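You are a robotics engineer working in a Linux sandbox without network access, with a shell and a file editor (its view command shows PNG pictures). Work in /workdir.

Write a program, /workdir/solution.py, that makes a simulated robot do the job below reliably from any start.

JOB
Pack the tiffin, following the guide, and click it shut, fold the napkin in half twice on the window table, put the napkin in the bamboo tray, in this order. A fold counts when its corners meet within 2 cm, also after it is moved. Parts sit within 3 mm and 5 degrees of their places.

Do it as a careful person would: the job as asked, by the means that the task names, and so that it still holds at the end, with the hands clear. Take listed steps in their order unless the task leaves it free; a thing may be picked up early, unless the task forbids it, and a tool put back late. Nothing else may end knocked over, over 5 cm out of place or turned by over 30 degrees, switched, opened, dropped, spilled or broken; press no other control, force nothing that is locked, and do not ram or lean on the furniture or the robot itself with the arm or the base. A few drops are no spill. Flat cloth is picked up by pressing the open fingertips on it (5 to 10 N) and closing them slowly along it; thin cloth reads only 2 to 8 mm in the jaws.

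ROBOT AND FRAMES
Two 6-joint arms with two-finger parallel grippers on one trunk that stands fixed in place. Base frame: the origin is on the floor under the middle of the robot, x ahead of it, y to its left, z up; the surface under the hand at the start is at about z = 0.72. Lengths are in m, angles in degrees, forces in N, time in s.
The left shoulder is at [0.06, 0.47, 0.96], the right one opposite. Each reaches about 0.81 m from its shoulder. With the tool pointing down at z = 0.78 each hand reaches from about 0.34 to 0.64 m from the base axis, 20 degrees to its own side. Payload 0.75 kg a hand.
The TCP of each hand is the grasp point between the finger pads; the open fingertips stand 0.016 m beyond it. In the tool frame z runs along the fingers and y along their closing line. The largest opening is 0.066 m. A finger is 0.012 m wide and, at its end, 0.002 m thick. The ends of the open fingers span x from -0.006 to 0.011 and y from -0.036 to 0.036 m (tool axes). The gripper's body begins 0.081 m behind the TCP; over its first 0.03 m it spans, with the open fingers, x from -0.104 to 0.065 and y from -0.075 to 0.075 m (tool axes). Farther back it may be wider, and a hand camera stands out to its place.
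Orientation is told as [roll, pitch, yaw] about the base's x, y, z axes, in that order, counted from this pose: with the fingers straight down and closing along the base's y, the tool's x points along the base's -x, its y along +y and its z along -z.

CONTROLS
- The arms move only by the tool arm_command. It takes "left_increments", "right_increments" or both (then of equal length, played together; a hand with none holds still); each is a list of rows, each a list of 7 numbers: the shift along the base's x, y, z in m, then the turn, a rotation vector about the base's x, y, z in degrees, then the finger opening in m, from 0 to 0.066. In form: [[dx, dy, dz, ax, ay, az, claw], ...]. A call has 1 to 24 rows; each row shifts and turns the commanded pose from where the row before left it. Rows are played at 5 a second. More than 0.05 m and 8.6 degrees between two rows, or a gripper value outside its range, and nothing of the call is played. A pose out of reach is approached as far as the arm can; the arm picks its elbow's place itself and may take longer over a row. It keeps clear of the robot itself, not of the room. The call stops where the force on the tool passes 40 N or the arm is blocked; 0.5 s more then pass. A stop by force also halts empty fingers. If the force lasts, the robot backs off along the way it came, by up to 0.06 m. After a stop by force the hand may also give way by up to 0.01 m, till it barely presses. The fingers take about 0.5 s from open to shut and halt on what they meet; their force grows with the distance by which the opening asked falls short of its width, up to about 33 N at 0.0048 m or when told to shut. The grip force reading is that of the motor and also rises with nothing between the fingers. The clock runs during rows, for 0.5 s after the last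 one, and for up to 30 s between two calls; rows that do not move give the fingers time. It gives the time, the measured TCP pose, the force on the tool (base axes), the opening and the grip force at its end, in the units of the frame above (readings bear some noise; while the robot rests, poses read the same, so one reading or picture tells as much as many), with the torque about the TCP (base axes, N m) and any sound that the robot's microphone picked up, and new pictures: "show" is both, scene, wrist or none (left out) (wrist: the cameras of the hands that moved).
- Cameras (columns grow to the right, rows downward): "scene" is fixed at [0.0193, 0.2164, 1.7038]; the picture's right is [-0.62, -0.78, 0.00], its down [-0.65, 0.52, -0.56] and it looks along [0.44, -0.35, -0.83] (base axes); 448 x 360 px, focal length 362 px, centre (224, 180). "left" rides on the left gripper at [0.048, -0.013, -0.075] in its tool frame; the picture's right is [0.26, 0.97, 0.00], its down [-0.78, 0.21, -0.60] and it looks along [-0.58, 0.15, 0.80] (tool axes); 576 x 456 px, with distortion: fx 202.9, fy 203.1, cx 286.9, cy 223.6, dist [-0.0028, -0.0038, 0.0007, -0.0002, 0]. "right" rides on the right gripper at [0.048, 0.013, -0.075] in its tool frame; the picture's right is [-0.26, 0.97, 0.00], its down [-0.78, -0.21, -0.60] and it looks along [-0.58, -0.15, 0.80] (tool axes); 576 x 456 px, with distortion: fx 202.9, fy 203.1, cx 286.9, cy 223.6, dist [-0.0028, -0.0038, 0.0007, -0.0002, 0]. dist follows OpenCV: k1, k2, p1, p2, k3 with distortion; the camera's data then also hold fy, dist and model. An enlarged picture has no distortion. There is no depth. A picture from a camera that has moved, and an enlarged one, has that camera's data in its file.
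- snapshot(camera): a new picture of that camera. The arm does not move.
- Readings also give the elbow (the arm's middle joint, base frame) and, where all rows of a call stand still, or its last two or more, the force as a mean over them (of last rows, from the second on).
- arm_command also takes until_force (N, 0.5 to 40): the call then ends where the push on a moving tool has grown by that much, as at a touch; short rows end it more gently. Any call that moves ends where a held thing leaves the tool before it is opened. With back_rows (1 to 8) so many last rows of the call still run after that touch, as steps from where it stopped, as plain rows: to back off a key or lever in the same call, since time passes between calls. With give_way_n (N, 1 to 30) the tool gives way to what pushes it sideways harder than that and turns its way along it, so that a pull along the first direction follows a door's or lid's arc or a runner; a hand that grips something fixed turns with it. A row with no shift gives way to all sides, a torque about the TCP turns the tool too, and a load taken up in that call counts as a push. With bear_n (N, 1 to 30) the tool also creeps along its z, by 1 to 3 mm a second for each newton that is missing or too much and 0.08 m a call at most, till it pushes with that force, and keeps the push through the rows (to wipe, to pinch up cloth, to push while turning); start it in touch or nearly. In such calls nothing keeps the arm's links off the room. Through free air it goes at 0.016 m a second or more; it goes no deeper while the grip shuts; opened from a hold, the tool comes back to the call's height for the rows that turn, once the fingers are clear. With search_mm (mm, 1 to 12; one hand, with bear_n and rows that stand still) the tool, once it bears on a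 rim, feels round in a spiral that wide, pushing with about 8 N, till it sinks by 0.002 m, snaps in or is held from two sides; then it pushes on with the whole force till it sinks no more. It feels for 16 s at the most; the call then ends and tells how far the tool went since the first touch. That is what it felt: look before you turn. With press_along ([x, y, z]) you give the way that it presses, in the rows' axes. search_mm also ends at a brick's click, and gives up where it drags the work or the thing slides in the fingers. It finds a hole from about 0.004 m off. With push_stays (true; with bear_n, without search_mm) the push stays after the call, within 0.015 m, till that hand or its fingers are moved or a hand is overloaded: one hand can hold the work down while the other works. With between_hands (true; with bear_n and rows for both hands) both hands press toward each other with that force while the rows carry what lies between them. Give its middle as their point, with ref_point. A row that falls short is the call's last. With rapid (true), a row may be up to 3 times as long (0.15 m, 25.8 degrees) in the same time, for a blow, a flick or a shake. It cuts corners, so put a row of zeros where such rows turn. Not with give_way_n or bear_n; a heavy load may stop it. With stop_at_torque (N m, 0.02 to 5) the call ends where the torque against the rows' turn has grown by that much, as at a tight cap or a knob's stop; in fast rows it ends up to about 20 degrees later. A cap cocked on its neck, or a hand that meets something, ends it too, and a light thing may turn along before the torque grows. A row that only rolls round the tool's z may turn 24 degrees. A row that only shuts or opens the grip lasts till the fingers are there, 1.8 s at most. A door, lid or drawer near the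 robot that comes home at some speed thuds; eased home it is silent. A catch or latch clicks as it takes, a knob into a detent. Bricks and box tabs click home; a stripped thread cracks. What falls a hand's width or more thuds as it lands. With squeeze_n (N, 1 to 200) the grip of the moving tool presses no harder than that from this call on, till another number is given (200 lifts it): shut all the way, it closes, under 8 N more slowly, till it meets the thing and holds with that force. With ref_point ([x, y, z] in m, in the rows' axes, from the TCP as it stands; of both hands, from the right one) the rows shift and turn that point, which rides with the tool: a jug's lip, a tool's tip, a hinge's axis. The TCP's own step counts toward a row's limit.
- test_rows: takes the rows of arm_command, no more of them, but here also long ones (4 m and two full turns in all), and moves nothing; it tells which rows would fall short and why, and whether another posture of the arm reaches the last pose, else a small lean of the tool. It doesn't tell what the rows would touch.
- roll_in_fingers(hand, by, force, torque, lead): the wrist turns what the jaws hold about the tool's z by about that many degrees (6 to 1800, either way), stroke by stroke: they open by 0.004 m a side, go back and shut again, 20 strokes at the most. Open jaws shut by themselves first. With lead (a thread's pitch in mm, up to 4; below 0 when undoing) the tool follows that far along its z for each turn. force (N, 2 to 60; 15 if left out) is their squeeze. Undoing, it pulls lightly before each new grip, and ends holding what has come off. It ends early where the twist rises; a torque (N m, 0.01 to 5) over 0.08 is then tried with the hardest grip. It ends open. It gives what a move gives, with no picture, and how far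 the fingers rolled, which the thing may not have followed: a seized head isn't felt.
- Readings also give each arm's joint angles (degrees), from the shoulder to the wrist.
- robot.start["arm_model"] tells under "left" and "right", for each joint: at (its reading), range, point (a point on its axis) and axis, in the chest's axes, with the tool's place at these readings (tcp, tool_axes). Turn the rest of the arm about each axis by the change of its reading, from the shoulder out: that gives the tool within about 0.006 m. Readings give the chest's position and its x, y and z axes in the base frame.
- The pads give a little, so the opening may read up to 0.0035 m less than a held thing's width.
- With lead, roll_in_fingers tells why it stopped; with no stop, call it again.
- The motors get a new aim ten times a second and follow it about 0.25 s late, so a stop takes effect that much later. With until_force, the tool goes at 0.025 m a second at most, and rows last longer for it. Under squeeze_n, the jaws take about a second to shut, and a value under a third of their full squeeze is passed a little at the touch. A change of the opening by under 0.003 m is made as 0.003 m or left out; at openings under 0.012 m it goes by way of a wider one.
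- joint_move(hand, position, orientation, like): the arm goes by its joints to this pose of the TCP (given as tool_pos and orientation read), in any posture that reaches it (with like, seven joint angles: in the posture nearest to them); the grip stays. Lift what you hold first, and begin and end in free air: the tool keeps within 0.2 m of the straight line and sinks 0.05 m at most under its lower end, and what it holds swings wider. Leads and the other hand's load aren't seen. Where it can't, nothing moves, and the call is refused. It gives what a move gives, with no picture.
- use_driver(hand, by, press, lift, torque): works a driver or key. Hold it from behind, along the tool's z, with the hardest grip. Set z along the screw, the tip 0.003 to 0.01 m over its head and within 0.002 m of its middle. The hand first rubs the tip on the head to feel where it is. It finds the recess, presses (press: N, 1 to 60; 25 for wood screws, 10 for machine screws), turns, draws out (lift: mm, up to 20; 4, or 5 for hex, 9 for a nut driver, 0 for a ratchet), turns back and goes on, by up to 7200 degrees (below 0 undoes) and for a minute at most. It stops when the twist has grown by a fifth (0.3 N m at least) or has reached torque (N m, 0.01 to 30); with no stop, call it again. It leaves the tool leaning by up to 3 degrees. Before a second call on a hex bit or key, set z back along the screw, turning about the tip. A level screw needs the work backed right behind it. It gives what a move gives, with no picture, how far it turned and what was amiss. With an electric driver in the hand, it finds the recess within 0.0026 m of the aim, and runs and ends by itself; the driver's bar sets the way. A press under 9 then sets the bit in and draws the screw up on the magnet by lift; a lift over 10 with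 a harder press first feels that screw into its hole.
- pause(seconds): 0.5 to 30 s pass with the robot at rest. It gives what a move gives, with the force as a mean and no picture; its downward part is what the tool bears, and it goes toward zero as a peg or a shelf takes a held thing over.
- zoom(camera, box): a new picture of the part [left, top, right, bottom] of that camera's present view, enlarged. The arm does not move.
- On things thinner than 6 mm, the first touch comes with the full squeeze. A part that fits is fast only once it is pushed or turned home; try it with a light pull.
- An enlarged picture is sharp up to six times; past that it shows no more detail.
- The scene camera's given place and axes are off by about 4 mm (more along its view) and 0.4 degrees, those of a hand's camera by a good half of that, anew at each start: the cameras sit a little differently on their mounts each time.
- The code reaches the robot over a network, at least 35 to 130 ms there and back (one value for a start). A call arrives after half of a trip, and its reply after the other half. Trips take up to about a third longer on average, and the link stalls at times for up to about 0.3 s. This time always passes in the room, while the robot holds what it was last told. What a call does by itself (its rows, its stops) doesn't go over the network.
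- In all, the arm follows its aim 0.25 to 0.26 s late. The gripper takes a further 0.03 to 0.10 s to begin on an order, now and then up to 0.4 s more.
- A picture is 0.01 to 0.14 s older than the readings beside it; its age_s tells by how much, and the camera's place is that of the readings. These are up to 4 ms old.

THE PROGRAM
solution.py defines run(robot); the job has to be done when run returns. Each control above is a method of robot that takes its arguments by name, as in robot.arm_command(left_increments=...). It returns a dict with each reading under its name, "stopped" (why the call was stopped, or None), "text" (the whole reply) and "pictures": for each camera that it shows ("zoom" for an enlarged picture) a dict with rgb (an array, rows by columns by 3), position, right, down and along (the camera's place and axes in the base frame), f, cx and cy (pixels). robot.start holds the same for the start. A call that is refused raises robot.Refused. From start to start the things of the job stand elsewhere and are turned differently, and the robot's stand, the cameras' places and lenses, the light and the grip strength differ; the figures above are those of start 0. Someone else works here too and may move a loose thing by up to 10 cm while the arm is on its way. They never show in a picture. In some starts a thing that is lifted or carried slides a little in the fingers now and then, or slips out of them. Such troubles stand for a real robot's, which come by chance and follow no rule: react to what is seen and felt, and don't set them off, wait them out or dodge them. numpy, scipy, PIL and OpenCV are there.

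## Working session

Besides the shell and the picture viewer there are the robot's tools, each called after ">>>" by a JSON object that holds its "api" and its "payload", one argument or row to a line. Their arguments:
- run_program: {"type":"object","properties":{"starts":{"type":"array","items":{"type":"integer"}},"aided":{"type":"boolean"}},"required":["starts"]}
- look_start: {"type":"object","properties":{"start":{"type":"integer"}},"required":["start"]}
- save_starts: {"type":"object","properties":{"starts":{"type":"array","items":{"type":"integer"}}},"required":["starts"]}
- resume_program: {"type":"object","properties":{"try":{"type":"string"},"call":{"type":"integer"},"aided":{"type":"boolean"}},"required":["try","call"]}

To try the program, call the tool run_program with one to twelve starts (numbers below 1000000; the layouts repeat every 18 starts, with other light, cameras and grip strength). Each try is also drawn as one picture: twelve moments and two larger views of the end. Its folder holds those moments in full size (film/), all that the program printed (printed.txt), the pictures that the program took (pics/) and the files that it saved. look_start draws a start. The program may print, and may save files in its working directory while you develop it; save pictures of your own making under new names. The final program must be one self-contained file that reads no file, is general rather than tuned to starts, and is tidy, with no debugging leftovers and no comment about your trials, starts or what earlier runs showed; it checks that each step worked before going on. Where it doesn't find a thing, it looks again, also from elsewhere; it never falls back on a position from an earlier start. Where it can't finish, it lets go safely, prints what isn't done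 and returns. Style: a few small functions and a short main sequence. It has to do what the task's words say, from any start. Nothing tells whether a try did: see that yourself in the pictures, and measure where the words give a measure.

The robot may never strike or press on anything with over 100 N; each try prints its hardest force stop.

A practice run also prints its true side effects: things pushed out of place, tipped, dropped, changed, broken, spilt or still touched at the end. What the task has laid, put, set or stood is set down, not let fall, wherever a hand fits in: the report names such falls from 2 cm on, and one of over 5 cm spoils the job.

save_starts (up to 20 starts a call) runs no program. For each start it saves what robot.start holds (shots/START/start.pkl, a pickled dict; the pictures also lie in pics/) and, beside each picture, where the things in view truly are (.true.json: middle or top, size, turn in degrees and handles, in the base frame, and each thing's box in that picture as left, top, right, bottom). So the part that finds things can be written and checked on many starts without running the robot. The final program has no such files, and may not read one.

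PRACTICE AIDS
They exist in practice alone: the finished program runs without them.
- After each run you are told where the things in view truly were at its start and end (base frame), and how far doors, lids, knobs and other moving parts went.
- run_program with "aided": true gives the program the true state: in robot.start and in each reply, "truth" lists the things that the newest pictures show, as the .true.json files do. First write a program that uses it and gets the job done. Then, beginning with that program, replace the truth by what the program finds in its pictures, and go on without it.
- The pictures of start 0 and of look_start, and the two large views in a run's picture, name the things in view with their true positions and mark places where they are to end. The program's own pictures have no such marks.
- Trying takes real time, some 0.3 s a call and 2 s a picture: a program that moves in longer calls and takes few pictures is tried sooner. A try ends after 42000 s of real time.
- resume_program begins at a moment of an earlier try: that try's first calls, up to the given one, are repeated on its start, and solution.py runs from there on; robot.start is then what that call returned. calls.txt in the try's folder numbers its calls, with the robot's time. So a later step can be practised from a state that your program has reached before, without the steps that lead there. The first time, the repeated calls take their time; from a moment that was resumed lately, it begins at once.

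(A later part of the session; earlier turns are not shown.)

View /workdir/v/a.png

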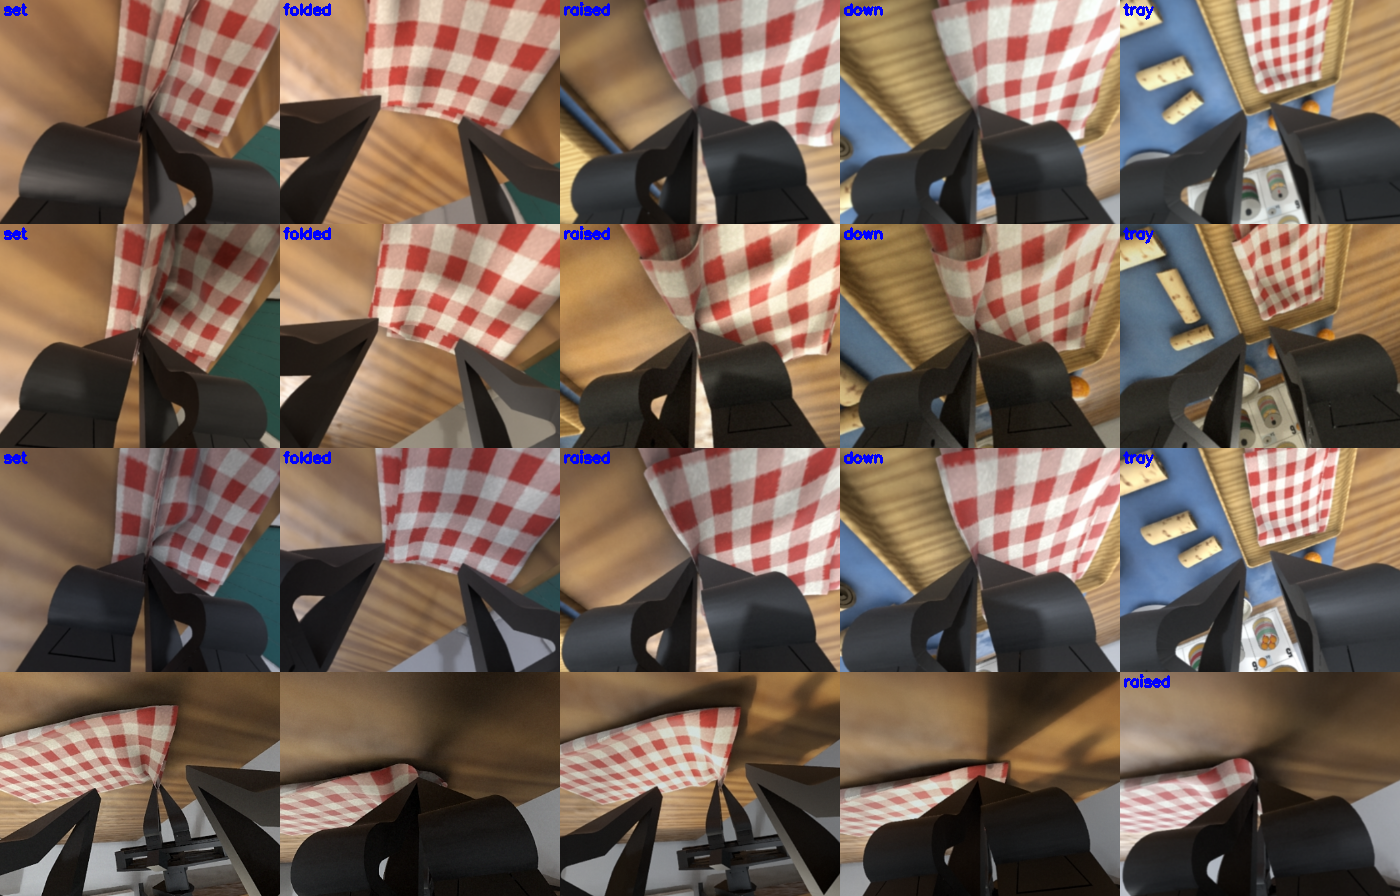

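```bash
cd /workdir && wc -l src/*.py && cat src/70_napkin.py
```

```text
   82 src/10_head.py
  193 src/20_arm.py
  141 src/30_view.py
  116 src/40_calib.py
  206 src/50_things.py
   65 src/55_survey.py
  365 src/60_tiffin.py
  543 src/70_napkin.py
   21 src/90_main.py
 1732 total


# ---------------------------------------------------------------- the napkin

NAPKIN, CHECKS = 0.26, 0.028                   # its side, and the period of its pattern
TABLE_EDGE = 0.22                              # from the board's middle to the table's near edge
PRESS = dict(bear_n=9, press_along=[0, 0, -1])
LIGHT_PRESS = dict(PRESS, bear_n=4)
FIRST_END, FIRST_WAY = np.array([0.372, -0.005, TABLE_Z]), np.radians(-160)      # where the first crease is laid, and from which way
SECOND_WAY = np.radians(-60)                   # the way that the second fold goes
BRUSH = ((-0.185, 0.145, 1), (-0.18, 0.13, 1), (-0.1, 0.105, 1), (-0.06, 0.085, 1), (-0.02, 0.055, 0.8), (0, 0.014, 0.6))  # way, height, lean
OVERHANG, STUB, INSET, SPAN = 0.02, 0.016, 0.014, 0.08    # the held corner: past the table, in the jaws, from its edge, from the other hand
SHORT, WIDE = 0.022, -0.002                     # how far before its mark, and how far outward, that corner is let go
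START_OF_WAY = np.array([0.38, 0.0, TABLE_Z])
TURN_YAW = -np.pi
END_IN, APART, SET_Z, BACK, LOOK_LEAN = 0.008, (-0.27, 0.52), 0.007, 0.36, 0.2
OUT = ((0.008, 0.007, 0.006), (0.02, 0.016, 0.01), (0.02, 0.015, 0.012))
Box = namedtuple("Box", "middle sides angle axes")


class Cloth:
    """Where some views show the napkin, on a plan round a point."""

    def __init__(self, views, centre, half=0.16, z=TABLE_Z + 0.002):
        self.plan = Plan(centre[:2], half, 0.001)
        votes = sum(self.vote(view, z) for view in views)
        mask = cv2.morphologyEx(np.uint8(votes > 0), cv2.MORPH_OPEN, disc(2))
        _, patches, sizes, _ = cv2.connectedComponentsWithStats(cv2.morphologyEx(mask, cv2.MORPH_CLOSE, disc(4)))
        self.mask = (patches > 0) & (sizes[patches, cv2.CC_STAT_AREA] > 1000)
        self.points = self.plan.xy[self.mask]
        rim = self.mask & (cv2.dilate(np.uint8((votes < 0) & ~self.mask), disc(1)) > 0)
        slope = np.stack(np.gradient(cv2.GaussianBlur(np.float32(self.mask), (0, 0), 3)), -1)
        self.rim, self.outward = self.plan.xy[rim], -unit(slope[rim] + 1e-9)

    def vote(self, view, z):
        """Above 0 for cloth (red checks, and what is not as yellow as wood beside them), below 0 for none."""
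        rgb, seen = self.plan.lay(view, view.rgb, z)
        red, green, blue = np.moveaxis(rgb, 2, 0)
        total = rgb.sum(2) + 20
        seen = (seen > 0.5) & (total > 0.3 * np.percentile(total, 95))
        yellow = (green - blue) / total
        checks = cv2.erode(np.uint8(seen & ((red - 2 * green + blue) / total > 0.1)), disc(2))
        if checks.sum() < 50:
            return -1.0 * seen
        near = cv2.dilate(checks, disc(26)) > 0
        pale = np.median(yellow[seen & (cv2.morphologyEx(checks, cv2.MORPH_CLOSE, disc(14)) > 0)])
        wood = np.float32(seen & (yellow > pale + 0.025))
        around = cv2.blur(yellow * wood, (61, 61)) / (cv2.blur(wood, (61, 61)) + 1e-6)
        cloth = near & (yellow < pale + np.maximum(0.025, 0.5 * (around - pale)))
        return seen * np.where(cloth | (checks > 0), 1.0, -0.9)

    def recentre(self, box):
        """A box's middle, moved so that its sides lie on the edges in sight."""
        middle = box.middle
        for axis, half in zip(box.axes, box.sides / 2):
            facing, along = self.outward @ axis[:2], (self.rim - middle[:2]) @ axis[:2]
            shifts = [np.median(along[sign * facing > 0.9]) - sign * half for sign in (1, -1) if (sign * facing > 0.9).sum() > 25]
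            middle = middle + axis * np.mean(shifts or [0])
        return middle

    def box(self, near):
        """The rectangle that fits it, with its first axis near a bearing."""
        angle = near + wrap(np.angle(((self.outward @ [1, 1j]) ** 4).sum()) / 4 - near, np.pi / 2)
        axes = turn(angle * UP).T[:2]
        along = self.points @ axes[:, :2].T
        low, high = np.percentile(along, [5, 95], axis=0)
        return Box(at((low + high) / 2 @ axes, TABLE_Z), (high - low) / 0.9, angle, axes)


def redness(view, point, ahead, steps, across):
    """How red the table looks, and whether it is seen, on a grid of steps ahead of a point and across."""
    grid = at(point, TABLE_Z + 0.001) + steps[:, None, None] * ahead + across[:, None] * np.cross(UP, ahead)
    pixels = view.project(grid)
    rgb = sample(view.rgb, pixels)
    return rgb @ [1, -2, 1] / (rgb.sum(2) + 20), sample(view.free, pixels) > 0.5


def stripes(view, point, ahead, span):
    """How far a point lies past the beginning of a red stripe, judged from the checks within a span of it."""
    steps, across = np.arange(-span, span, 0.001), np.arange(-0.03, 0.03, 0.001)
    red, seen = redness(view, point, ahead, steps, across)
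    phases = 2 * np.pi / CHECKS * np.stack(np.meshgrid(steps, across, indexing="ij"), -1)[seen]
    waves = np.linalg.lstsq(np.c_[np.sin(phases), np.cos(phases), np.ones(len(phases))], red[seen], rcond=None)[0]
    return np.arctan2(waves[2], waves[0]) * CHECKS / (2 * np.pi)


def hem(view, point, outward):
    """How far outward of a point the checks end."""
    steps, across = np.arange(-0.045, 0.045, 0.001), np.arange(-0.021, 0.021, 0.001)
    red, seen = redness(view, point, outward, steps, across)
    red, count = np.minimum(red, 0.12), seen.sum(1, keepdims=True) + 1e-6
    pattern = (np.abs(red - (red * seen).sum(1, keepdims=True) / count) * seen / count).sum(1)
    clear = count[:, 0] > 26
    last = np.cumsum(clear * np.clip(pattern - 0.018, -0.005, 0.008)).argmax()
    if not 5 < last < len(steps) - 4 or not clear[last - 2:last + 4].all():
        raise Mishap("the napkin's edge is not in sight")
    return steps[last]


def weave(view, point, way):
    """The bearing, near a guess, along which the checks run round a point."""
    steps, ways = np.arange(-0.036, 0.0361, 0.002), way + np.radians(np.arange(-20, 20.1, 0.5))
    red, seen = redness(view, point, heading(0), steps, steps)
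    places, red = np.stack(np.meshgrid(steps, steps, indexing="ij"), -1)[seen], np.minimum(red[seen], 0.12)
    strength = sum(np.abs((red - red.mean()) @ np.exp(2j * np.pi / CHECKS * places @ [np.cos(ways + a), np.sin(ways + a)])) for a in (0, np.pi / 2))
    return ways[strength.argmax()]


def find_corner(view, corner, way, end):
    """An open corner near a guess, at the far (1) or near (-1) end of the doubled napkin; and the way that this lies."""
    for _ in range(2):
        way = weave(view, corner - 0.04 * (end * heading(way) + heading(way + np.pi / 2)), way)
        outwards = end * heading(way), heading(way + np.pi / 2)
        for outward, other in (outwards, outwards[::-1]):
            corner = corner + outward * hem(view, corner - 0.026 * other, outward)
    return corner, way


def table_edge(arm):
    """A point of the table's free left edge, and its bearing: a line that two views show at the same place."""
    plan, slants, arm.opening = Plan((0.45, 0.32), (0.12, 0.08), 0.001), np.radians(np.arange(-4, 4.1, 0.5)), OPEN
    for x in (0.38, 0.43):
        scores = []
        for y, z in ((0.2, 0.93), (0.28, 0.9)):
            arm.move(*arm.reaching(np.array([x, y, z]), hand_pose(0)))
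            view = look(arm)
            layers, seen = plan.lay(view, view.layers, TABLE_Z)
            step = np.minimum(np.linalg.norm(np.gradient(layers, axis=1), axis=2), 0.1) * cv2.erode(seen, disc(2))
            i, j = np.indices(step.shape)
            scores.append([map_coordinates(step, [i, j + slant * (i - len(i) // 2)], order=1).mean(0) for slant in slants])
        score = np.min(scores, 0)
        k, j = np.unravel_index(score.argmax(), score.shape)
        DEBUG("table", plan.xy[len(i) // 2, j], slants[k], score.max() / np.median(score))
        if score.max() > 4 * np.median(score):
            return at(plan.xy[len(i) // 2, j], TABLE_Z), slants[k]
    raise Trouble("the table's edge is not to be found")


def survey(arm, guess, near=0.0):
    """The napkin's box from two views of one hand; and the first view."""
    arm.opening = OPEN
    for _ in range(3):
        views, side = [], np.sign(arm.shoulder[1])
        for yaw in (0.0, -side * np.pi / 2):
            spot = arm.shoulder + limited(at(guess - 0.03 * heading(yaw) - arm.shoulder, 0), 0.56)
            arm.move(*arm.reaching(at(spot, TABLE_Z + 0.22), hand_pose(yaw)))
            views.append(look(arm))
        box = Cloth(views, guess, 0.33).box(near)
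        DEBUG("survey", box)
        if gap(box.middle, guess) < 0.08:
            break
        guess = box.middle
    return box, views[0]


def hover(poses, box, red=None):
    """Bring the hands over their poses, and correct these by the edges and the stripes seen from there."""
    for arm, (pos, rot) in poses.items():
        arm.move(*arm.reaching(pos + rot @ TIP + 0.18 * UP, rot))
    settle({arm: arm.reaching(pos + rot @ TIP + 0.09 * UP, rot) for arm, (pos, rot) in poses.items()}, 0.01)
    better = {}
    for arm, (pos, rot) in poses.items():
        view = look(arm)
        shift = Cloth([view], arm.tip, 0.19).recentre(box) - box.middle
        DEBUG("hover", {arm: shift})
        if np.linalg.norm(shift) > 0.025:
            raise Mishap("the napkin has moved")
        if red is not None:
            shift = shift - red * stripes(view, pos + shift + rot @ TIP, red, 0.042)
        better[arm] = pos + shift, rot
    return better


def lift_off(arms, height):
    """Take the push off pressing hands and raise them straight up."""
    goals = {arm: arm.pos + height * UP for arm in arms}
    play({arm: [[*0.004 * unit(at(arm.pos - arm.shoulder, 0)) + 0.012 * UP, 0, 0, 0, arm.opening]] for arm in arms})
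    for _ in range(16):
        if low := [arm for arm in arms if arm.pos[2] < goals[arm][2] - 0.0015]:
            play({arm: [[*at(0.5 * (goals[arm] - arm.pos), max(0.003, height / 2)), 0, 0, 0, arm.opening]] for arm in low})


def rock(slopes, push):
    """Turn pressed hands about their fingertips till the lines between these have such slopes; give the slopes and heights."""
    rows = {}
    for arm, slope in slopes.items():
        spin = (slope - arm.rot[2, 1]) * np.cross(arm.rot[:, 1], UP)
        rows[arm] = [[*np.cross(arm.rot @ TIP, spin), *np.degrees(spin), arm.opening]] + [[0] * 6 + [arm.opening]] * 2
    play(rows, **push)
    return np.array([(arm.rot[2, 1], arm.tip[2]) for arm in slopes]).T


def even_out(arms, push):
    """Rock pressed hands to feel where they stand lowest, on both fingertips, and leave them so."""
    (up, first), (down, second) = [rock(dict.fromkeys(arms, slope), push) for slope in (0.055, -0.055)]
    level = np.clip((up + down) / 2 - (first - second) / [arm.opening + 0.004 for arm in arms], -0.04, 0.04)
    for _ in range(3):
        if np.abs(rock(dict(zip(arms, level)), push)[0] - level).max() < 0.005:
            break
    DEBUG("level", arms, level)


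def press_on(poses, push=PRESS, level=True):
    """Set the open fingertips on the cloth at these poses; level ones press alike."""
    creep = {arm: 0.004 * unit(at(pos - arm.shoulder, 0)) for arm, (pos, _) in poses.items()}
    for height in (0.03, 0.014):
        settle({arm: (pos - creep[arm] + height * UP, rot) for arm, (pos, rot) in poses.items()}, height / 8)
    play({arm: [[*-creep[arm] / 9, 0, 0, 0, arm.opening]] * 9 for arm in poses}, **push)
    if level:
        even_out(poses, push)


def press_astride(poses, red):
    """Press the fingertips on, evenly on both sides of a middle line where a red stripe begins."""
    for tolerance in (0.0025, 0.003, 0.004, CHECKS):
        press_on(poses)
        misses = {arm: stripes(look(arm), arm.tip, red, 0.042) for arm in poses}
        DEBUG("pressed", misses)
        poses = {arm: (pos - 0.7 * misses[arm] * red, rot) for arm, (pos, rot) in poses.items() if abs(misses[arm]) > tolerance}
        if not poses:
            return
        lift_off(poses, 0.016)


def stroke(openings):
    """Move each hand's pressed fingertips through its openings."""
    play({arm: [[0] * 6 + [width] for width in widths] for arm, widths in openings.items()}, **PRESS)
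    for arm, widths in openings.items():
        arm.opening = widths[-1]


def pinch_layer(arms, thickness=0.004):
    """With the fingertips pressed on, pinch up a single layer; give the hands that got none."""
    stroke({arm: [*np.arange(arm.opening - 0.004, 0.0105, -0.004), 0, 0, 0] for arm in arms})
    for _ in range(3):
        if halted := [arm for arm in arms if arm.width > thickness]:
            DEBUG("shut", arms, [])
            stroke({arm: (0.026, 0.026, 0, 0, 0) for arm in halted})
    DEBUG("shut", arms, [])
    return [arm for arm in arms if arm.width < 0.0008]


def carry(holds, ahead, places, step=0.02):
    """Take what the hands hold through places: each a point for its middle, a turn and a backward lean. Give the last poses.

    holds gives each hand's fingertips and orientation for the middle at the origin and no turn. The hands
    lean, also for their reach, about the held crease, which lies across the bearing `ahead`.
    """
    ways = {arm: [] for arm in holds}
    for point, spin, lean in places:
        for arm, (tip, rot) in holds.items():
            tip, toward = point + turn(spin * UP) @ tip, ahead + spin
            rot = leaning(-lean, toward) @ turn(spin * UP) @ rot
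            ways[arm].append(arm.reaching(tip, rot, toward + np.pi * (heading(toward) @ (tip - arm.shoulder) < 0) if len(holds) > 1 else None))
    sweep(ways, step)
    return {arm: way[-1] for arm, way in ways.items()}


def drape(poses, ahead, end, toward, lean):
    """Lift pinched cloth till it hangs, turn its side `ahead` toward a bearing, brush it along and lay it flat up to `end`."""
    start, spin = at(np.mean([arm.tip for arm in poses], 0), TABLE_Z), wrap(toward - ahead)
    holds = {arm: (at(arm.tip - start + 0.002 * unit(at(arm.tip - start, 0)), 0), rot) for arm, (_, rot) in poses.items()}
    (begin, *_), *slope = [(end + way * heading(toward) + height * UP, spin, lean * share) for way, height, share in BRUSH]
    settle(carry(holds, ahead, [(start + 0.03 * UP, 0, 0)]), 0.003)
    DEBUG("lifted", holds)
    carry(holds, ahead, [(at(start + (begin - start) * k, begin[2]), spin * k, lean * k) for k in (0, 0.25, 0.5, 0.75, 1, 1, 1)])
    DEBUG("hang", toward)
    settle(carry(holds, ahead, slope, 0.012), 0.004)
    DEBUG("down", toward)
    let_go(poses, toward)
    DEBUG("left", toward)


def let_go(arms, toward):
    """Open the fingers a little, and tip the ridge over forward on the way up."""
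    for arm in arms:
        arm.opening = 0.02
    play({arm: [[0] * 6 + [w] for w in (0.012, 0.02)] for arm in arms})
    sweep({arm: [arm.reaching(arm.tip + way * heading(toward) + rise * away(arm.rot), arm.rot) for way, rise in ((0.02, 0.02), (0.025, 0.08))]
           for arm in arms}, 0.01)


def slide_napkin(arm, pose, shift, spin=0.0):
    """Press the open fingertips on the napkin, and draw and turn it on the table."""
    arm.opening, (pos, rot) = OPEN, pose
    arm.move(pos + 0.07 * UP, rot)
    press_on({arm: pose}, LIGHT_PRESS if spin else PRESS)
    DEBUG("see", "on")
    for _ in range(4):
        rest, twist = at(pos + shift - arm.pos, 0), spin - turn_between(rot, arm.rot)[2]
        count = round(max(np.linalg.norm(rest) / 0.008, abs(twist) / 0.07))
        if count:
            play({arm: [[*rest / count, 0, 0, np.degrees(twist) / count, OPEN]] * count}, **LIGHT_PRESS)
    lift_off([arm], 0.016)
    arm.move(arm.pos + 0.06 * UP)


def line_ends(left, right, box):
    """The hands' poses at both ends of the middle line that runs across the table; None if these are out of easy reach."""
    poses = {}
    for arm, yaw in ((left, box.angle - np.pi / 2), (right, box.angle + np.pi / 2)):
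        poses[arm] = pos, rot = arm.reaching(box.middle - heading(yaw) * (box.sides[1] / 2 - 0.03), hand_pose(yaw, 0.21, yaw), yaw)
        if pos[0] < 0.29 or rot[2, 2] > -0.85 or any(arm.posture(pos + rise * UP, rot, 0.08) is None for rise in (0, 0.1)):
            return None
    return poses


def first_fold(left, right, box, red):
    """Pinch both ends of the middle line, let the halves hang together, and draw them toward the robot."""
    poses, left.opening, right.opening = line_ends(left, right, box), 0.04, 0.04
    aims = hover(poses, box, red)
    for _ in range(3):
        press_astride(aims, red)
        aims = {arm: aims[arm] for arm in pinch_layer(aims)}
        if not aims:
            DEBUG("pinched", red)
            return drape(poses, box.angle + np.pi, FIRST_END, FIRST_WAY, 0.25)
        lift_off(aims, 0.016)
        for arm in aims:
            arm.grip(0.04)
    raise Mishap("the napkin is not in the fingers")


def beside(corner, way, ahead, inward):
    """A point of the doubled napkin: ahead of an open corner along the way that it lies, and inward from its open edge."""
    return at(corner + ahead * heading(way) - inward * heading(way + np.pi / 2), TABLE_Z)


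def overhang(arm, box, near):
    """Slide the doubled napkin till its left end stands out past the table's edge; give its open corner and its way."""
    edge, slant = table_edge(arm)
    out, way = heading(slant + np.pi / 2), slant - np.radians(87)
    goal = edge + (max(near + 0.15, 0.41) - edge[0]) * heading(slant) + OVERHANG * out
    corner, lies = box.middle - box.sides / 2 @ box.axes, box.angle + np.pi / 2
    for _ in range(3):
        spot = beside(corner, lies, 0.045, 0.055)
        slide_napkin(arm, tip_pose(spot, hand_pose(lies + np.pi)), beside(goal, way, 0.045, 0.055) - spot, way - lies)
        arm.move(*tip_pose(goal + 0.075 * UP, hand_pose(slant)))
        corner, lies = find_corner(look(arm), goal, way, -1)
        DEBUG("slid", corner - goal)
        if abs((corner - goal) @ out) < 0.005:
            return corner, way
    raise Mishap("the napkin does not slide to the table's edge")


def pinch_corner(arm, corner, way):
    """Take both layers of the overhanging corner by their faces, and stand the hand up over the table."""
    def pose(ahead, height, lean=1.0):
        return tip_pose(beside(corner, way, STUB + ahead, INSET) + height * UP, hand_pose(way + np.pi / 2, lean, way))

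    arm.opening = 0.026
    arm.move(*pose(-0.05, 0.06))
    arm.move(*pose(-0.035, -0.002), within=0.002)
    arm.move(*pose(-0.003, -0.001), step=0.008, within=0.0015)
    arm.opening = 0.012
    arm.move(*pose(0, 0.001), step=0.004)
    arm.grip(0.0, 2, squeeze_n=200)
    DEBUG("face", arm)
    if arm.width < 0.0005:
        raise Mishap("the napkin's corner is not in the fingers")
    sweep({arm: [pose(0.022 * share, 0.005, 1 - 0.7 * share) for share in (0, 0.5, 1)]}, 0.01)


def draw_back(left, right, corner, way, goal):
    """Press on the far end and draw the napkin back on to the table, the held corner following."""
    right.opening = 0.04
    pos, rot = right.reaching(beside(corner, way, 0.23, 0.075), hand_pose(way + np.radians(150)))
    right.move(*right.reaching(pos + 0.12 * UP, rot))
    press_on({right: (pos, rot)}, LIGHT_PRESS)
    ends = {right: (beside(goal, SECOND_WAY, 0.23, 0.075), hand_pose(np.pi / 2, 0.1, np.pi / 2)),
            left: (beside(goal, SECOND_WAY, STUB + 0.006, INSET), hand_pose(SECOND_WAY + np.pi / 2, 0.25, SECOND_WAY))}
    starts = {arm: (arm.tip, arm.rot) for arm in ends}
    for share in (0.25, 0.5, 0.75, 1, 1):
        rows = {}
        for arm, (tip, rot) in starts.items():
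            pos, rot = tip_pose(tip + share * (ends[arm][0] - tip), turn(share * turn_between(rot, ends[arm][1])) @ rot)
            rows[arm] = [[*at(pos - arm.pos, 0) / 6, *np.degrees(turn_between(arm.rot, rot)) / 6, arm.opening]] * 6
        play(rows, **LIGHT_PRESS)
    lift_off([right], 0.016)
    lift_off([left], 0.006)
    right.move(*right.reaching(right.tip + 0.07 * UP, right.rot))


def pinch_edge(arm, rot, edge, inward):
    """Stand an edge up in the jaws: one fingertip holds the cloth down while the other comes from outside."""
    arm.opening = 0.034
    press_on({arm: tip_pose(edge + END_IN * inward, rot)})
    widths = [*np.arange(0.03, 0.0105, -0.004), 0, 0]
    play({arm: [[*0.002 * inward, 0, 0, 0, width] for width in widths] + [[0] * 7] * 2}, **PRESS)
    arm.opening = 0.0
    lift_off([arm], 0.01)
    DEBUG("see", "raised", arm)
    if arm.width < 0.0005:
        raise Mishap("the napkin's edge is not in the fingers")


def pinch_hem(arm, rot, spot, way):
    """Pinch the hem near this point, found by sight."""
    ahead, arm.opening = heading(way), OPEN
    arm.move(*arm.reaching(spot + 0.035 * ahead + 0.06 * UP, rot))
    shift = hem(look(arm), beside(spot, way, 0, -0.014), -ahead)
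    DEBUG("end", shift)
    pinch_edge(arm, rot, spot - shift * ahead, ahead)


def hem_poses(left, right, tip, way, lean):
    """Both hands' poses on the taut hem, the left fingertips at tip: leant apart, and backward as far as the reach allows."""
    rots = [leaning(-lean, way) @ hand_pose(way + np.pi / 2, side, way + np.pi / 2) for side in APART]
    return {left: left.reaching(tip, rots[0], way),
            right: right.reaching(tip - (SPAN + 0.01) * heading(way + np.pi / 2) + 0.003 * UP, rots[1], way + np.pi)}


def lay_over(left, right, way):
    """Lift the held hem, which draws the far end nearer, and lay it on that end; give that corner and the way."""
    def through(*places):
        sweep({arm: [hem_poses(left, right, at(point, TABLE_Z + height), way, lean)[arm] for point, height, lean in places]
               for arm in (left, right)}, 0.015)

    start = left.tip
    through((start, 0.04, 0.1))
    way, top = way - 0.15, start + 0.1 * heading(way + np.pi - 0.25)
    through((0.5 * (start + top), 0.1, 0.4), (top, 0.17, 0.6), (top, 0.17, 0.6), (top + 0.02 * heading(way), 0.125, 0.4))
    far = beside(top, way, 0.135, -INSET)
    for ahead, height in ((0.04, 0.1), (0.055, 0.08), (0.07, 0.065), (None, None)):
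        if ahead is None:
            raise Mishap("the napkin's far corner is not in sight")
        through((top + ahead * heading(way), height, LOOK_LEAN))
        with suppress(Mishap):
            far, way = find_corner(look(left), far, way, 1)
            break
    DEBUG("far", far, way)
    spot = beside(far, way, -SHORT, INSET - WIDE)
    through((spot - 0.03 * heading(way), 0.05, BACK), (spot - 0.006 * heading(way), 0.02, BACK))
    settle(hem_poses(left, right, spot + SET_Z * UP, way, BACK), 0.002)
    DEBUG("set", left, way)
    return far, way


def slip_out(arms, way):
    """Open a little and withdraw forward, so that the standing hem falls that way."""
    for opening, ahead, rise in OUT:
        for arm in arms:
            arm.opening = opening
        sweep({arm: [arm.reaching(arm.tip + ahead * heading(way) + rise * UP, arm.rot, way)] for arm in arms}, 0.005)


def smooth(arm, spot, way):
    """Hold the cloth down with one fingertip while the other strokes the standing hem flat."""
    arm.opening = 0.012
    press_on({arm: arm.reaching(spot, hand_pose(way + np.pi / 2, 0.06, way), way)}, LIGHT_PRESS, level=False)
    widths = np.arange(0.018, 0.061, 0.006)
    play({arm: [[*0.003 * heading(way), 0, 0, 0, width] for width in widths]}, **LIGHT_PRESS)
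    arm.opening = widths[-1]
    lift_off([arm], 0.016)


def second_fold(left, right, box, near):
    """Take the doubled napkin's left end in both hands and lay it on the other end."""
    corner, way = overhang(left, box, near)
    pinch_corner(left, corner, way)
    draw_back(left, right, corner, way, beside(np.array([max(near + 0.02, 0.29), 0.125, 0]), SECOND_WAY, 0, -NAPKIN / 2))
    way, corner = SECOND_WAY, beside(left.tip, SECOND_WAY, -STUB - 0.006, -INSET)
    DEBUG("back", corner, way)
    rots = [hand_pose(way + np.pi / 2, side, way + np.pi / 2) for side in APART]
    left.move(*tip_pose(at(left.tip, TABLE_Z + 0.01), rots[0]), step=0.01)
    pinch_hem(right, rots[1], beside(corner, way, 0, INSET + SPAN), way)
    far, way = lay_over(left, right, way)
    slip_out((left, right), way)
    DEBUG("up", left, way)
    right.move(*right.reaching(right.tip + 0.06 * UP + 0.08 * heading(way - 0.5), right.rot))
    smooth(left, beside(far, way, -0.048, 0.018), way)
    DEBUG("folded", far, way)


def turn_napkin(arm, box):
    """Turn the folded napkin on the table till its last crease faces the tray."""
    spin = wrap(np.pi - box.angle)
    slide_napkin(arm, arm.reaching(box.middle, hand_pose(box.angle + TURN_YAW)), START_OF_WAY - box.middle, spin)
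    DEBUG("left", -np.pi / 2)


def put_napkin(arm, box, tray):
    """Pinch the folded napkin by its last crease and draw it over the rim into the tray."""
    arm.opening, ahead = OPEN, box.angle + np.pi / 2
    pose = hover({arm: tip_pose(box.middle + box.sides[1] / 2 * box.axes[1], hand_pose(ahead + np.pi / 2))}, box)[arm]
    pinch_edge(arm, pose[1], pose[0] + pose[1] @ TIP, -box.axes[1])
    DEBUG("shut", [arm], [])
    inward = wrap(tray.yaw, np.pi / 2) - np.pi / 2
    way = [(at(arm.tip + 0.01 * heading(ahead), TABLE_Z + 0.02), 0, 0.2)]
    way += [(at(tray.pos + along * heading(inward), z), wrap(inward - ahead), 0.2)
            for along, z in ((-0.115, 0.765), (-0.075, 0.767), (0.015, 0.758), (0.04, 0.742))]
    settle(carry({arm: (np.zeros(3), leaning(0.15, 0) @ pose[1])}, ahead, way, 0.01), 0.003)
    DEBUG("see", "down", arm)
    slip_out([arm], inward)
    arm.move(arm.pos + 0.1 * UP)
    DEBUG("left", inward)


def folds(box):
    """How often the napkin is folded, by its size; None if it lies in no such shape."""
    for count, sides in enumerate(((1, 1), (0.5, 1), (0.5, 0.5))):
        if np.abs(box.sides - NAPKIN * np.array(sides)).max() < 0.03:
            return count


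def fold_napkin(left, right, near):
    """Fold the napkin twice, going by how it is seen to lie; give its box."""
    box, view = survey(left, np.array([near + 0.2, 0.1, TABLE_Z]))
    for _ in range(8):
        guess, angle = box.middle, box.angle
        if folds(box) is None:
            raise Trouble("the napkin is crumpled")
        if folds(box) == 2:
            return box
        try:
            if folds(box) == 1:
                second_fold(left, right, box, near)
                guess, angle = beside(left.tip, SECOND_WAY, -0.03, 0.05), SECOND_WAY + np.pi / 2
            elif line_ends(left, right, box):
                first_fold(left, right, box, box.axes[0] * np.sign(CHECKS / 4 - abs(stripes(view, box.middle, box.axes[0], 0.1))))
                guess, angle = FIRST_END - 0.06 * heading(FIRST_WAY), FIRST_WAY
            else:
                guess = np.array([max(0.39, near + 0.16), 0.08, TABLE_Z])
                shift = guess - box.middle
                slide_napkin(left, left.reaching(box.middle + 0.07 * unit(shift), hand_pose(wrap(bearing(shift), np.pi))), shift)
        except Mishap as mishap:
            DEBUG("mishap", mishap)
            retire(right)
            retire(left)
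        park(right)
        box, view = survey(left, guess, angle)
    raise Trouble("the napkin does not let itself be folded")


def stow_napkin(left, bench, box):
    """Turn the folded napkin toward the tray and draw it in."""
    right = bench.arm
    turn_napkin(left, box)
    park(left)
    tray = bench.all("tray")[0]
    inspect(bench, tray)
    box, _ = survey(right, START_OF_WAY, np.pi)
    put_napkin(right, box, tray)
```

```bash
cd /workdir && cat src/10_head.py src/20_arm.py src/90_main.py
```

```text
"""Pack the tiffin, fold the napkin twice and lay it in the bamboo tray."""
import re
from collections import namedtuple
from contextlib import suppress
from itertools import product

import cv2
import numpy as np
from scipy.ndimage import map_coordinates
from scipy.optimize import least_squares
from scipy.spatial import cKDTree
from scipy.spatial.transform import Rotation

TABLE_Z, BOARD_Z, TRAY_FLOOR = 0.720, 0.729, 0.733
BOARD_HALF = np.array([0.165, 0.300])
OPEN = 0.066
TIP = np.array([0.004, 0.0, 0.016])            # the fingertips' middle, in tool axes
UP = np.array([0.0, 0.0, 1.0])
DOWN_POSE = np.diag([-1.0, 1.0, -1.0])


class Trouble(Exception):
    """A step that cannot be finished."""


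class Mishap(Trouble):
    """Something went wrong, and the step may be tried again."""


# ---------------------------------------------------------------- geometry

def turn(vector):
    return Rotation.from_rotvec(vector).as_matrix()


def turn_between(a, b):
    """The rotation vector, in base axes, that takes orientation a to b."""
    return Rotation.from_matrix(b @ a.T).as_rotvec()


def heading(angle):
    return np.array([np.cos(angle), np.sin(angle), 0.0])


def bearing(vector):
    return np.arctan2(vector[1], vector[0])


def wrap(angle, period=2 * np.pi):
    return (angle + period / 2) % period - period / 2


def unit(v):
    return v / np.linalg.norm(v, axis=-1, keepdims=True)


def limited(vector, most):
    return vector * most / max(most, np.linalg.norm(vector))


def at(point, z):
    return np.array([point[0], point[1], z])


def gap(a, b):
    """The distance between two points on the plan."""
    return float(np.hypot(a[0] - b[0], a[1] - b[1]))


def leaning(lean, toward):
    """The turn that swings a hand's fingertips by an angle toward a bearing."""
    return turn(lean * np.cross(heading(toward), UP))


def hand_pose(yaw, lean=0.0, toward=0.0):
    """Fingers down, turned by yaw, and then leant."""
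    return leaning(lean, toward) @ turn(yaw * UP) @ DOWN_POSE


def tip_pose(tip, rot):
    """The pose of the TCP that puts the fingertips at tip."""
    return tip - rot @ TIP, rot

# ---------------------------------------------------------------- arms

class Arm:
    """One arm. Poses are true ones: the readings corrected by the calibrated joint offsets."""
    JOINTS = [0, 1, 3, 4, 5, 6]
    FRICTION = np.radians([0.27, 0.60, 0.42, 0.12, 0.18, 0.22])   # command lead that starts a joint

    def __init__(self, robot, side):
        self.robot, self.side = robot, side
        model, chest = robot.start["arm_model"][side], np.array(robot.start["chest position"])
        self.zero = np.radians(model["at"])[self.JOINTS]
        self.limits = np.radians(model["range"])[self.JOINTS]
        self.points = np.array(model["point"])[self.JOINTS] + chest
        self.axes = unit(np.array(model["axis"])[self.JOINTS])
        self.tcp = np.array(model["tcp"]) + chest
        self.tool = Rotation.from_matrix(np.transpose(model["tool_axes"])).as_matrix()
        self.shoulder = self.points[1]
        self.offsets, self.mount, self.lead = np.zeros(6), np.zeros(6), np.zeros(6)
        self.opening = OPEN
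        self.read(robot.start)

    def forward(self, q):
        """Tool position, orientation and Jacobian at joint angles q."""
        rot, shift, axes, points = np.eye(3), np.zeros(3), [], []
        for axis, point, step in zip(self.axes, self.points, turn(self.axes * (q - self.zero)[:, None])):
            axes.append(rot @ axis)
            points.append(rot @ point + shift)
            shift, rot = rot @ (point - step @ point) + shift, rot @ step
        pos = rot @ self.tcp + shift
        return pos, rot @ self.tool, np.hstack([np.cross(axes, pos - points), axes]).T

    def inverse(self, pos, rot, q):
        for _ in range(30):
            p, r, jac = self.forward(q)
            error = np.r_[pos - p, turn_between(r, rot)]
            if np.abs(error).max() < 2e-5:
                return q
            step = np.linalg.solve(jac.T @ jac + 1e-5 * np.eye(6), jac.T @ error)
            q = q + step / max(1.0, np.abs(step).max() / 0.4)
        return None

    def read(self, reply):
        self.reply = reply
        rot = Rotation.from_euler("xyz", reply[f"{self.side}_orientation"], degrees=True).as_matrix()
        q = np.radians(reply[f"{self.side}_joint angles"])[self.JOINTS]
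        pos, model_rot, jac = self.forward(q)
        error = np.r_[reply[f"{self.side}_tool_pos"] - pos, turn_between(model_rot, rot @ DOWN_POSE)]
        weight = np.array([1, 1, 1, 0.1, 0.1, 0.1])
        self.q = q + np.linalg.lstsq(np.vstack([jac * weight[:, None], 0.1 * np.eye(6)]),
                                     np.r_[error * weight, np.zeros(6)], rcond=None)[0]
        self.width, self.squeeze = reply[f"{self.side}_width"], reply[f"{self.side}_grip_force"]
        self.force = np.array(reply[f"{self.side}_ft_force"])

    @property
    def pos(self):
        return self.forward(self.q + self.offsets)[0]

    @property
    def rot(self):
        return self.forward(self.q + self.offsets)[1]

    @property
    def tip(self):
        """The middle between the fingertips."""
        return self.pos + self.rot @ TIP

    def trace(self, poses, q=None):
        """Joint readings along a list of poses, or None if the arm cannot follow them."""
        path = [(self.q if q is None else q) + self.offsets]
        for pos, rot in poses:
            path.append(self.inverse(pos, rot, path[-1]))
            if path[-1] is None or (np.abs(path[-1] - self.offsets - self.limits.T) < 0.005).any():
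                return None
        return np.array(path[1:]) - self.offsets

    def line(self, pos, rot, step=0.03):
        """Poses on the straight way from here to a pose; the wrist rolls the way that its range allows."""
        p, r = self.pos, self.rot
        goal = self.posture(pos, rot)
        roll = 0.0 if goal is None else (goal - self.q - self.offsets)[5] * (self.axes[5] @ self.tool[:, 2])
        spin = turn_between(r @ turn(roll * UP), rot)
        angle = np.linalg.norm(spin + roll * r[:, 2]) if abs(roll) < 0.3 else np.linalg.norm(spin) + abs(roll)
        count = int(max(np.linalg.norm(pos - p) / step, angle / np.radians(7))) + 1
        return [(p + (pos - p) * k, turn(spin * k) @ r @ turn(roll * k * UP)) for k in np.arange(1, count + 1) / count]

    def posture(self, pos, rot, margin=0.03):
        """The joint angles, elbow up and wrist bent, that reach a pose with this much to spare; or None."""
        q = np.array([0.0, 0.3, 1.5, 0.0, 1.2, 0.0])
        q[0] = self.axes[0, 2] * bearing(pos - 0.2 * rot[:, 2] - self.shoulder)
        _, near, jac = self.forward(q)
        q[5] = turn_between(near, rot) @ jac[3:, 5]
        q = self.inverse(pos, rot, q)
        if q is None:
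            return None
        q[5] = wrap(q[5])
        inside = (np.abs(q - self.offsets - self.limits.mean(1)) < np.ptp(self.limits, axis=1) / 2 - margin).all()
        return q if inside and q[4] > 0.15 else None

    def reaching(self, tip, rot, toward=None):
        """The pose with the fingertips at tip, leant from rot toward a bearing no more than the reach asks."""
        toward = bearing(tip - self.shoulder) if toward is None else toward
        for lean in np.arange(0, 1.0, 0.04):
            pose = tip_pose(tip, leaning(lean, toward) @ rot)
            q = self.posture(*pose, margin=0.1)
            if q is not None and q[2] > 0.7:
                return pose
        return tip_pose(tip, rot)

    def rows(self, path):
        """Increments along a joint path, each joint led by its friction; and the last aim."""
        last, rows = self.q, []
        pos, rot, _ = self.forward(last + self.lead)
        for q in path:
            self.lead = np.clip(self.lead + 8 * (q - last), -self.FRICTION, self.FRICTION)
            p, r, _ = self.forward(q + self.lead)
            shift, spin = limited(p - pos, 0.049), limited(turn_between(rot, r), 0.148)
            rows.append([*shift, *np.degrees(spin), self.opening])
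            last, pos, rot = q, pos + shift, turn(spin) @ rot
        return rows, last + self.lead

    def follow(self, poses, **options):
        return follow({self: poses}, **options)

    def move(self, pos, rot=None, step=0.03, within=None, **options):
        """Go straight to a pose; with `within`, correct until the TCP is that near."""
        rot = self.rot if rot is None else rot
        self.follow(self.line(pos, rot, step), **options)
        for _ in range(6 if within else 0):
            if np.linalg.norm(self.pos - pos) < within:
                break
            self.follow(self.line(pos, rot, step))
        return self.reply

    def grip(self, opening, rows=1, **options):
        """Take the fingers to an opening in so many rows."""
        start, self.opening = min(self.width, OPEN), opening
        return play({self: [[0] * 6 + [w] for w in np.linspace(start, opening, rows + 1)[1:]]}, **options)


def play(rows, **options):
    """Play the rows of one arm, or of both at once; "short" tells after which row an arm fell short."""
    arms = list(rows)
    for first in range(0, len(rows[arms[0]]), 24):
        increments = {f"{arm.side}_increments": rows[arm][first:first + 24] for arm in arms}
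        reply = arms[0].robot.arm_command(**increments, **options)
        short = re.search(r"out of reach.*?row (\d+)", reply["text"])
        reply["short"] = short and first + int(short[1])
        if reply["stopped"] or short:
            break
    for arm in arms:
        arm.read(reply)
    return reply


def follow(poses, **options):
    """Take one arm, or both in step, through closely spaced poses."""
    plans = {}
    for arm, way in poses.items():
        path = arm.trace(way)
        if path is None:
            raise Mishap(f"the {arm.side} arm cannot reach {np.round(way[-1][0], 3)}")
        plans[arm] = arm.rows(path)
    reply = play({arm: rows for arm, (rows, _) in plans.items()}, **options)
    for arm, (_, aim) in plans.items():
        arm.lead = np.clip(aim - arm.q, -1.3 * arm.FRICTION, 1.3 * arm.FRICTION) * (not reply["stopped"] and not reply["short"])
    if reply["stopped"]:
        raise Mishap(reply["stopped"])
    if reply["short"] and len(poses) > 1 and any(np.linalg.norm(arm.pos - way[reply["short"] - 1][0]) > 0.015 for arm, way in poses.items()):
        raise Mishap("the hands cannot keep in step")
    if reply["short"] and reply["short"] < len(way):
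        return follow({arm: way[reply["short"]:] for arm, way in poses.items()}, **options)
    return reply


def sweep(ways, step=0.02):
    """Take one arm, or both in step, through poses that may lie far apart."""
    last, poses = [(arm.pos, arm.rot) for arm in ways], {arm: [] for arm in ways}
    for goals in zip(*ways.values()):
        legs = [(pos, rot, goal[0] - pos, turn_between(rot, goal[1])) for (pos, rot), goal in zip(last, goals)]
        count = 1 + int(max(max(np.linalg.norm(shift) / step, np.linalg.norm(spin) / 0.11) for *_, shift, spin in legs))
        for arm, (pos, rot, shift, spin) in zip(ways, legs):
            poses[arm] += [(pos + shift * k, turn(spin * k) @ rot) for k in np.arange(1, count + 1) / count]
        last = goals
    return follow(poses)


def settle(goals, within=0.002):
    """Bring one hand, or both, to rest at poses."""
    for _ in range(5):
        sweep({arm: [goal] for arm, goal in goals.items()})
        if all(np.linalg.norm(arm.pos - pos) < within for arm, (pos, _) in goals.items()):
            break


# ---------------------------------------------------------------- the job

def run(robot):
    left, right = Arm(robot, "left"), Arm(robot, "right")
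    undone = ["pack the tiffin", "fold the napkin twice", "put the napkin in the tray"]
    try:
        park(left)
        bench, views = take_stock(right)
        pack_tiffin(bench)
        undone.pop(0)
        calibrate_both(left, bench, views)
        box = fold_napkin(left, right, bench.board[0] - TABLE_EDGE)
        undone.pop(0)
        stow_napkin(left, bench, box)
        undone.pop(0)
    except (Trouble, robot.Refused) as trouble:
        print(f"Not done: {'; '.join(undone)} ({trouble})")
    for arm in (left, right):
        retire(arm)
```

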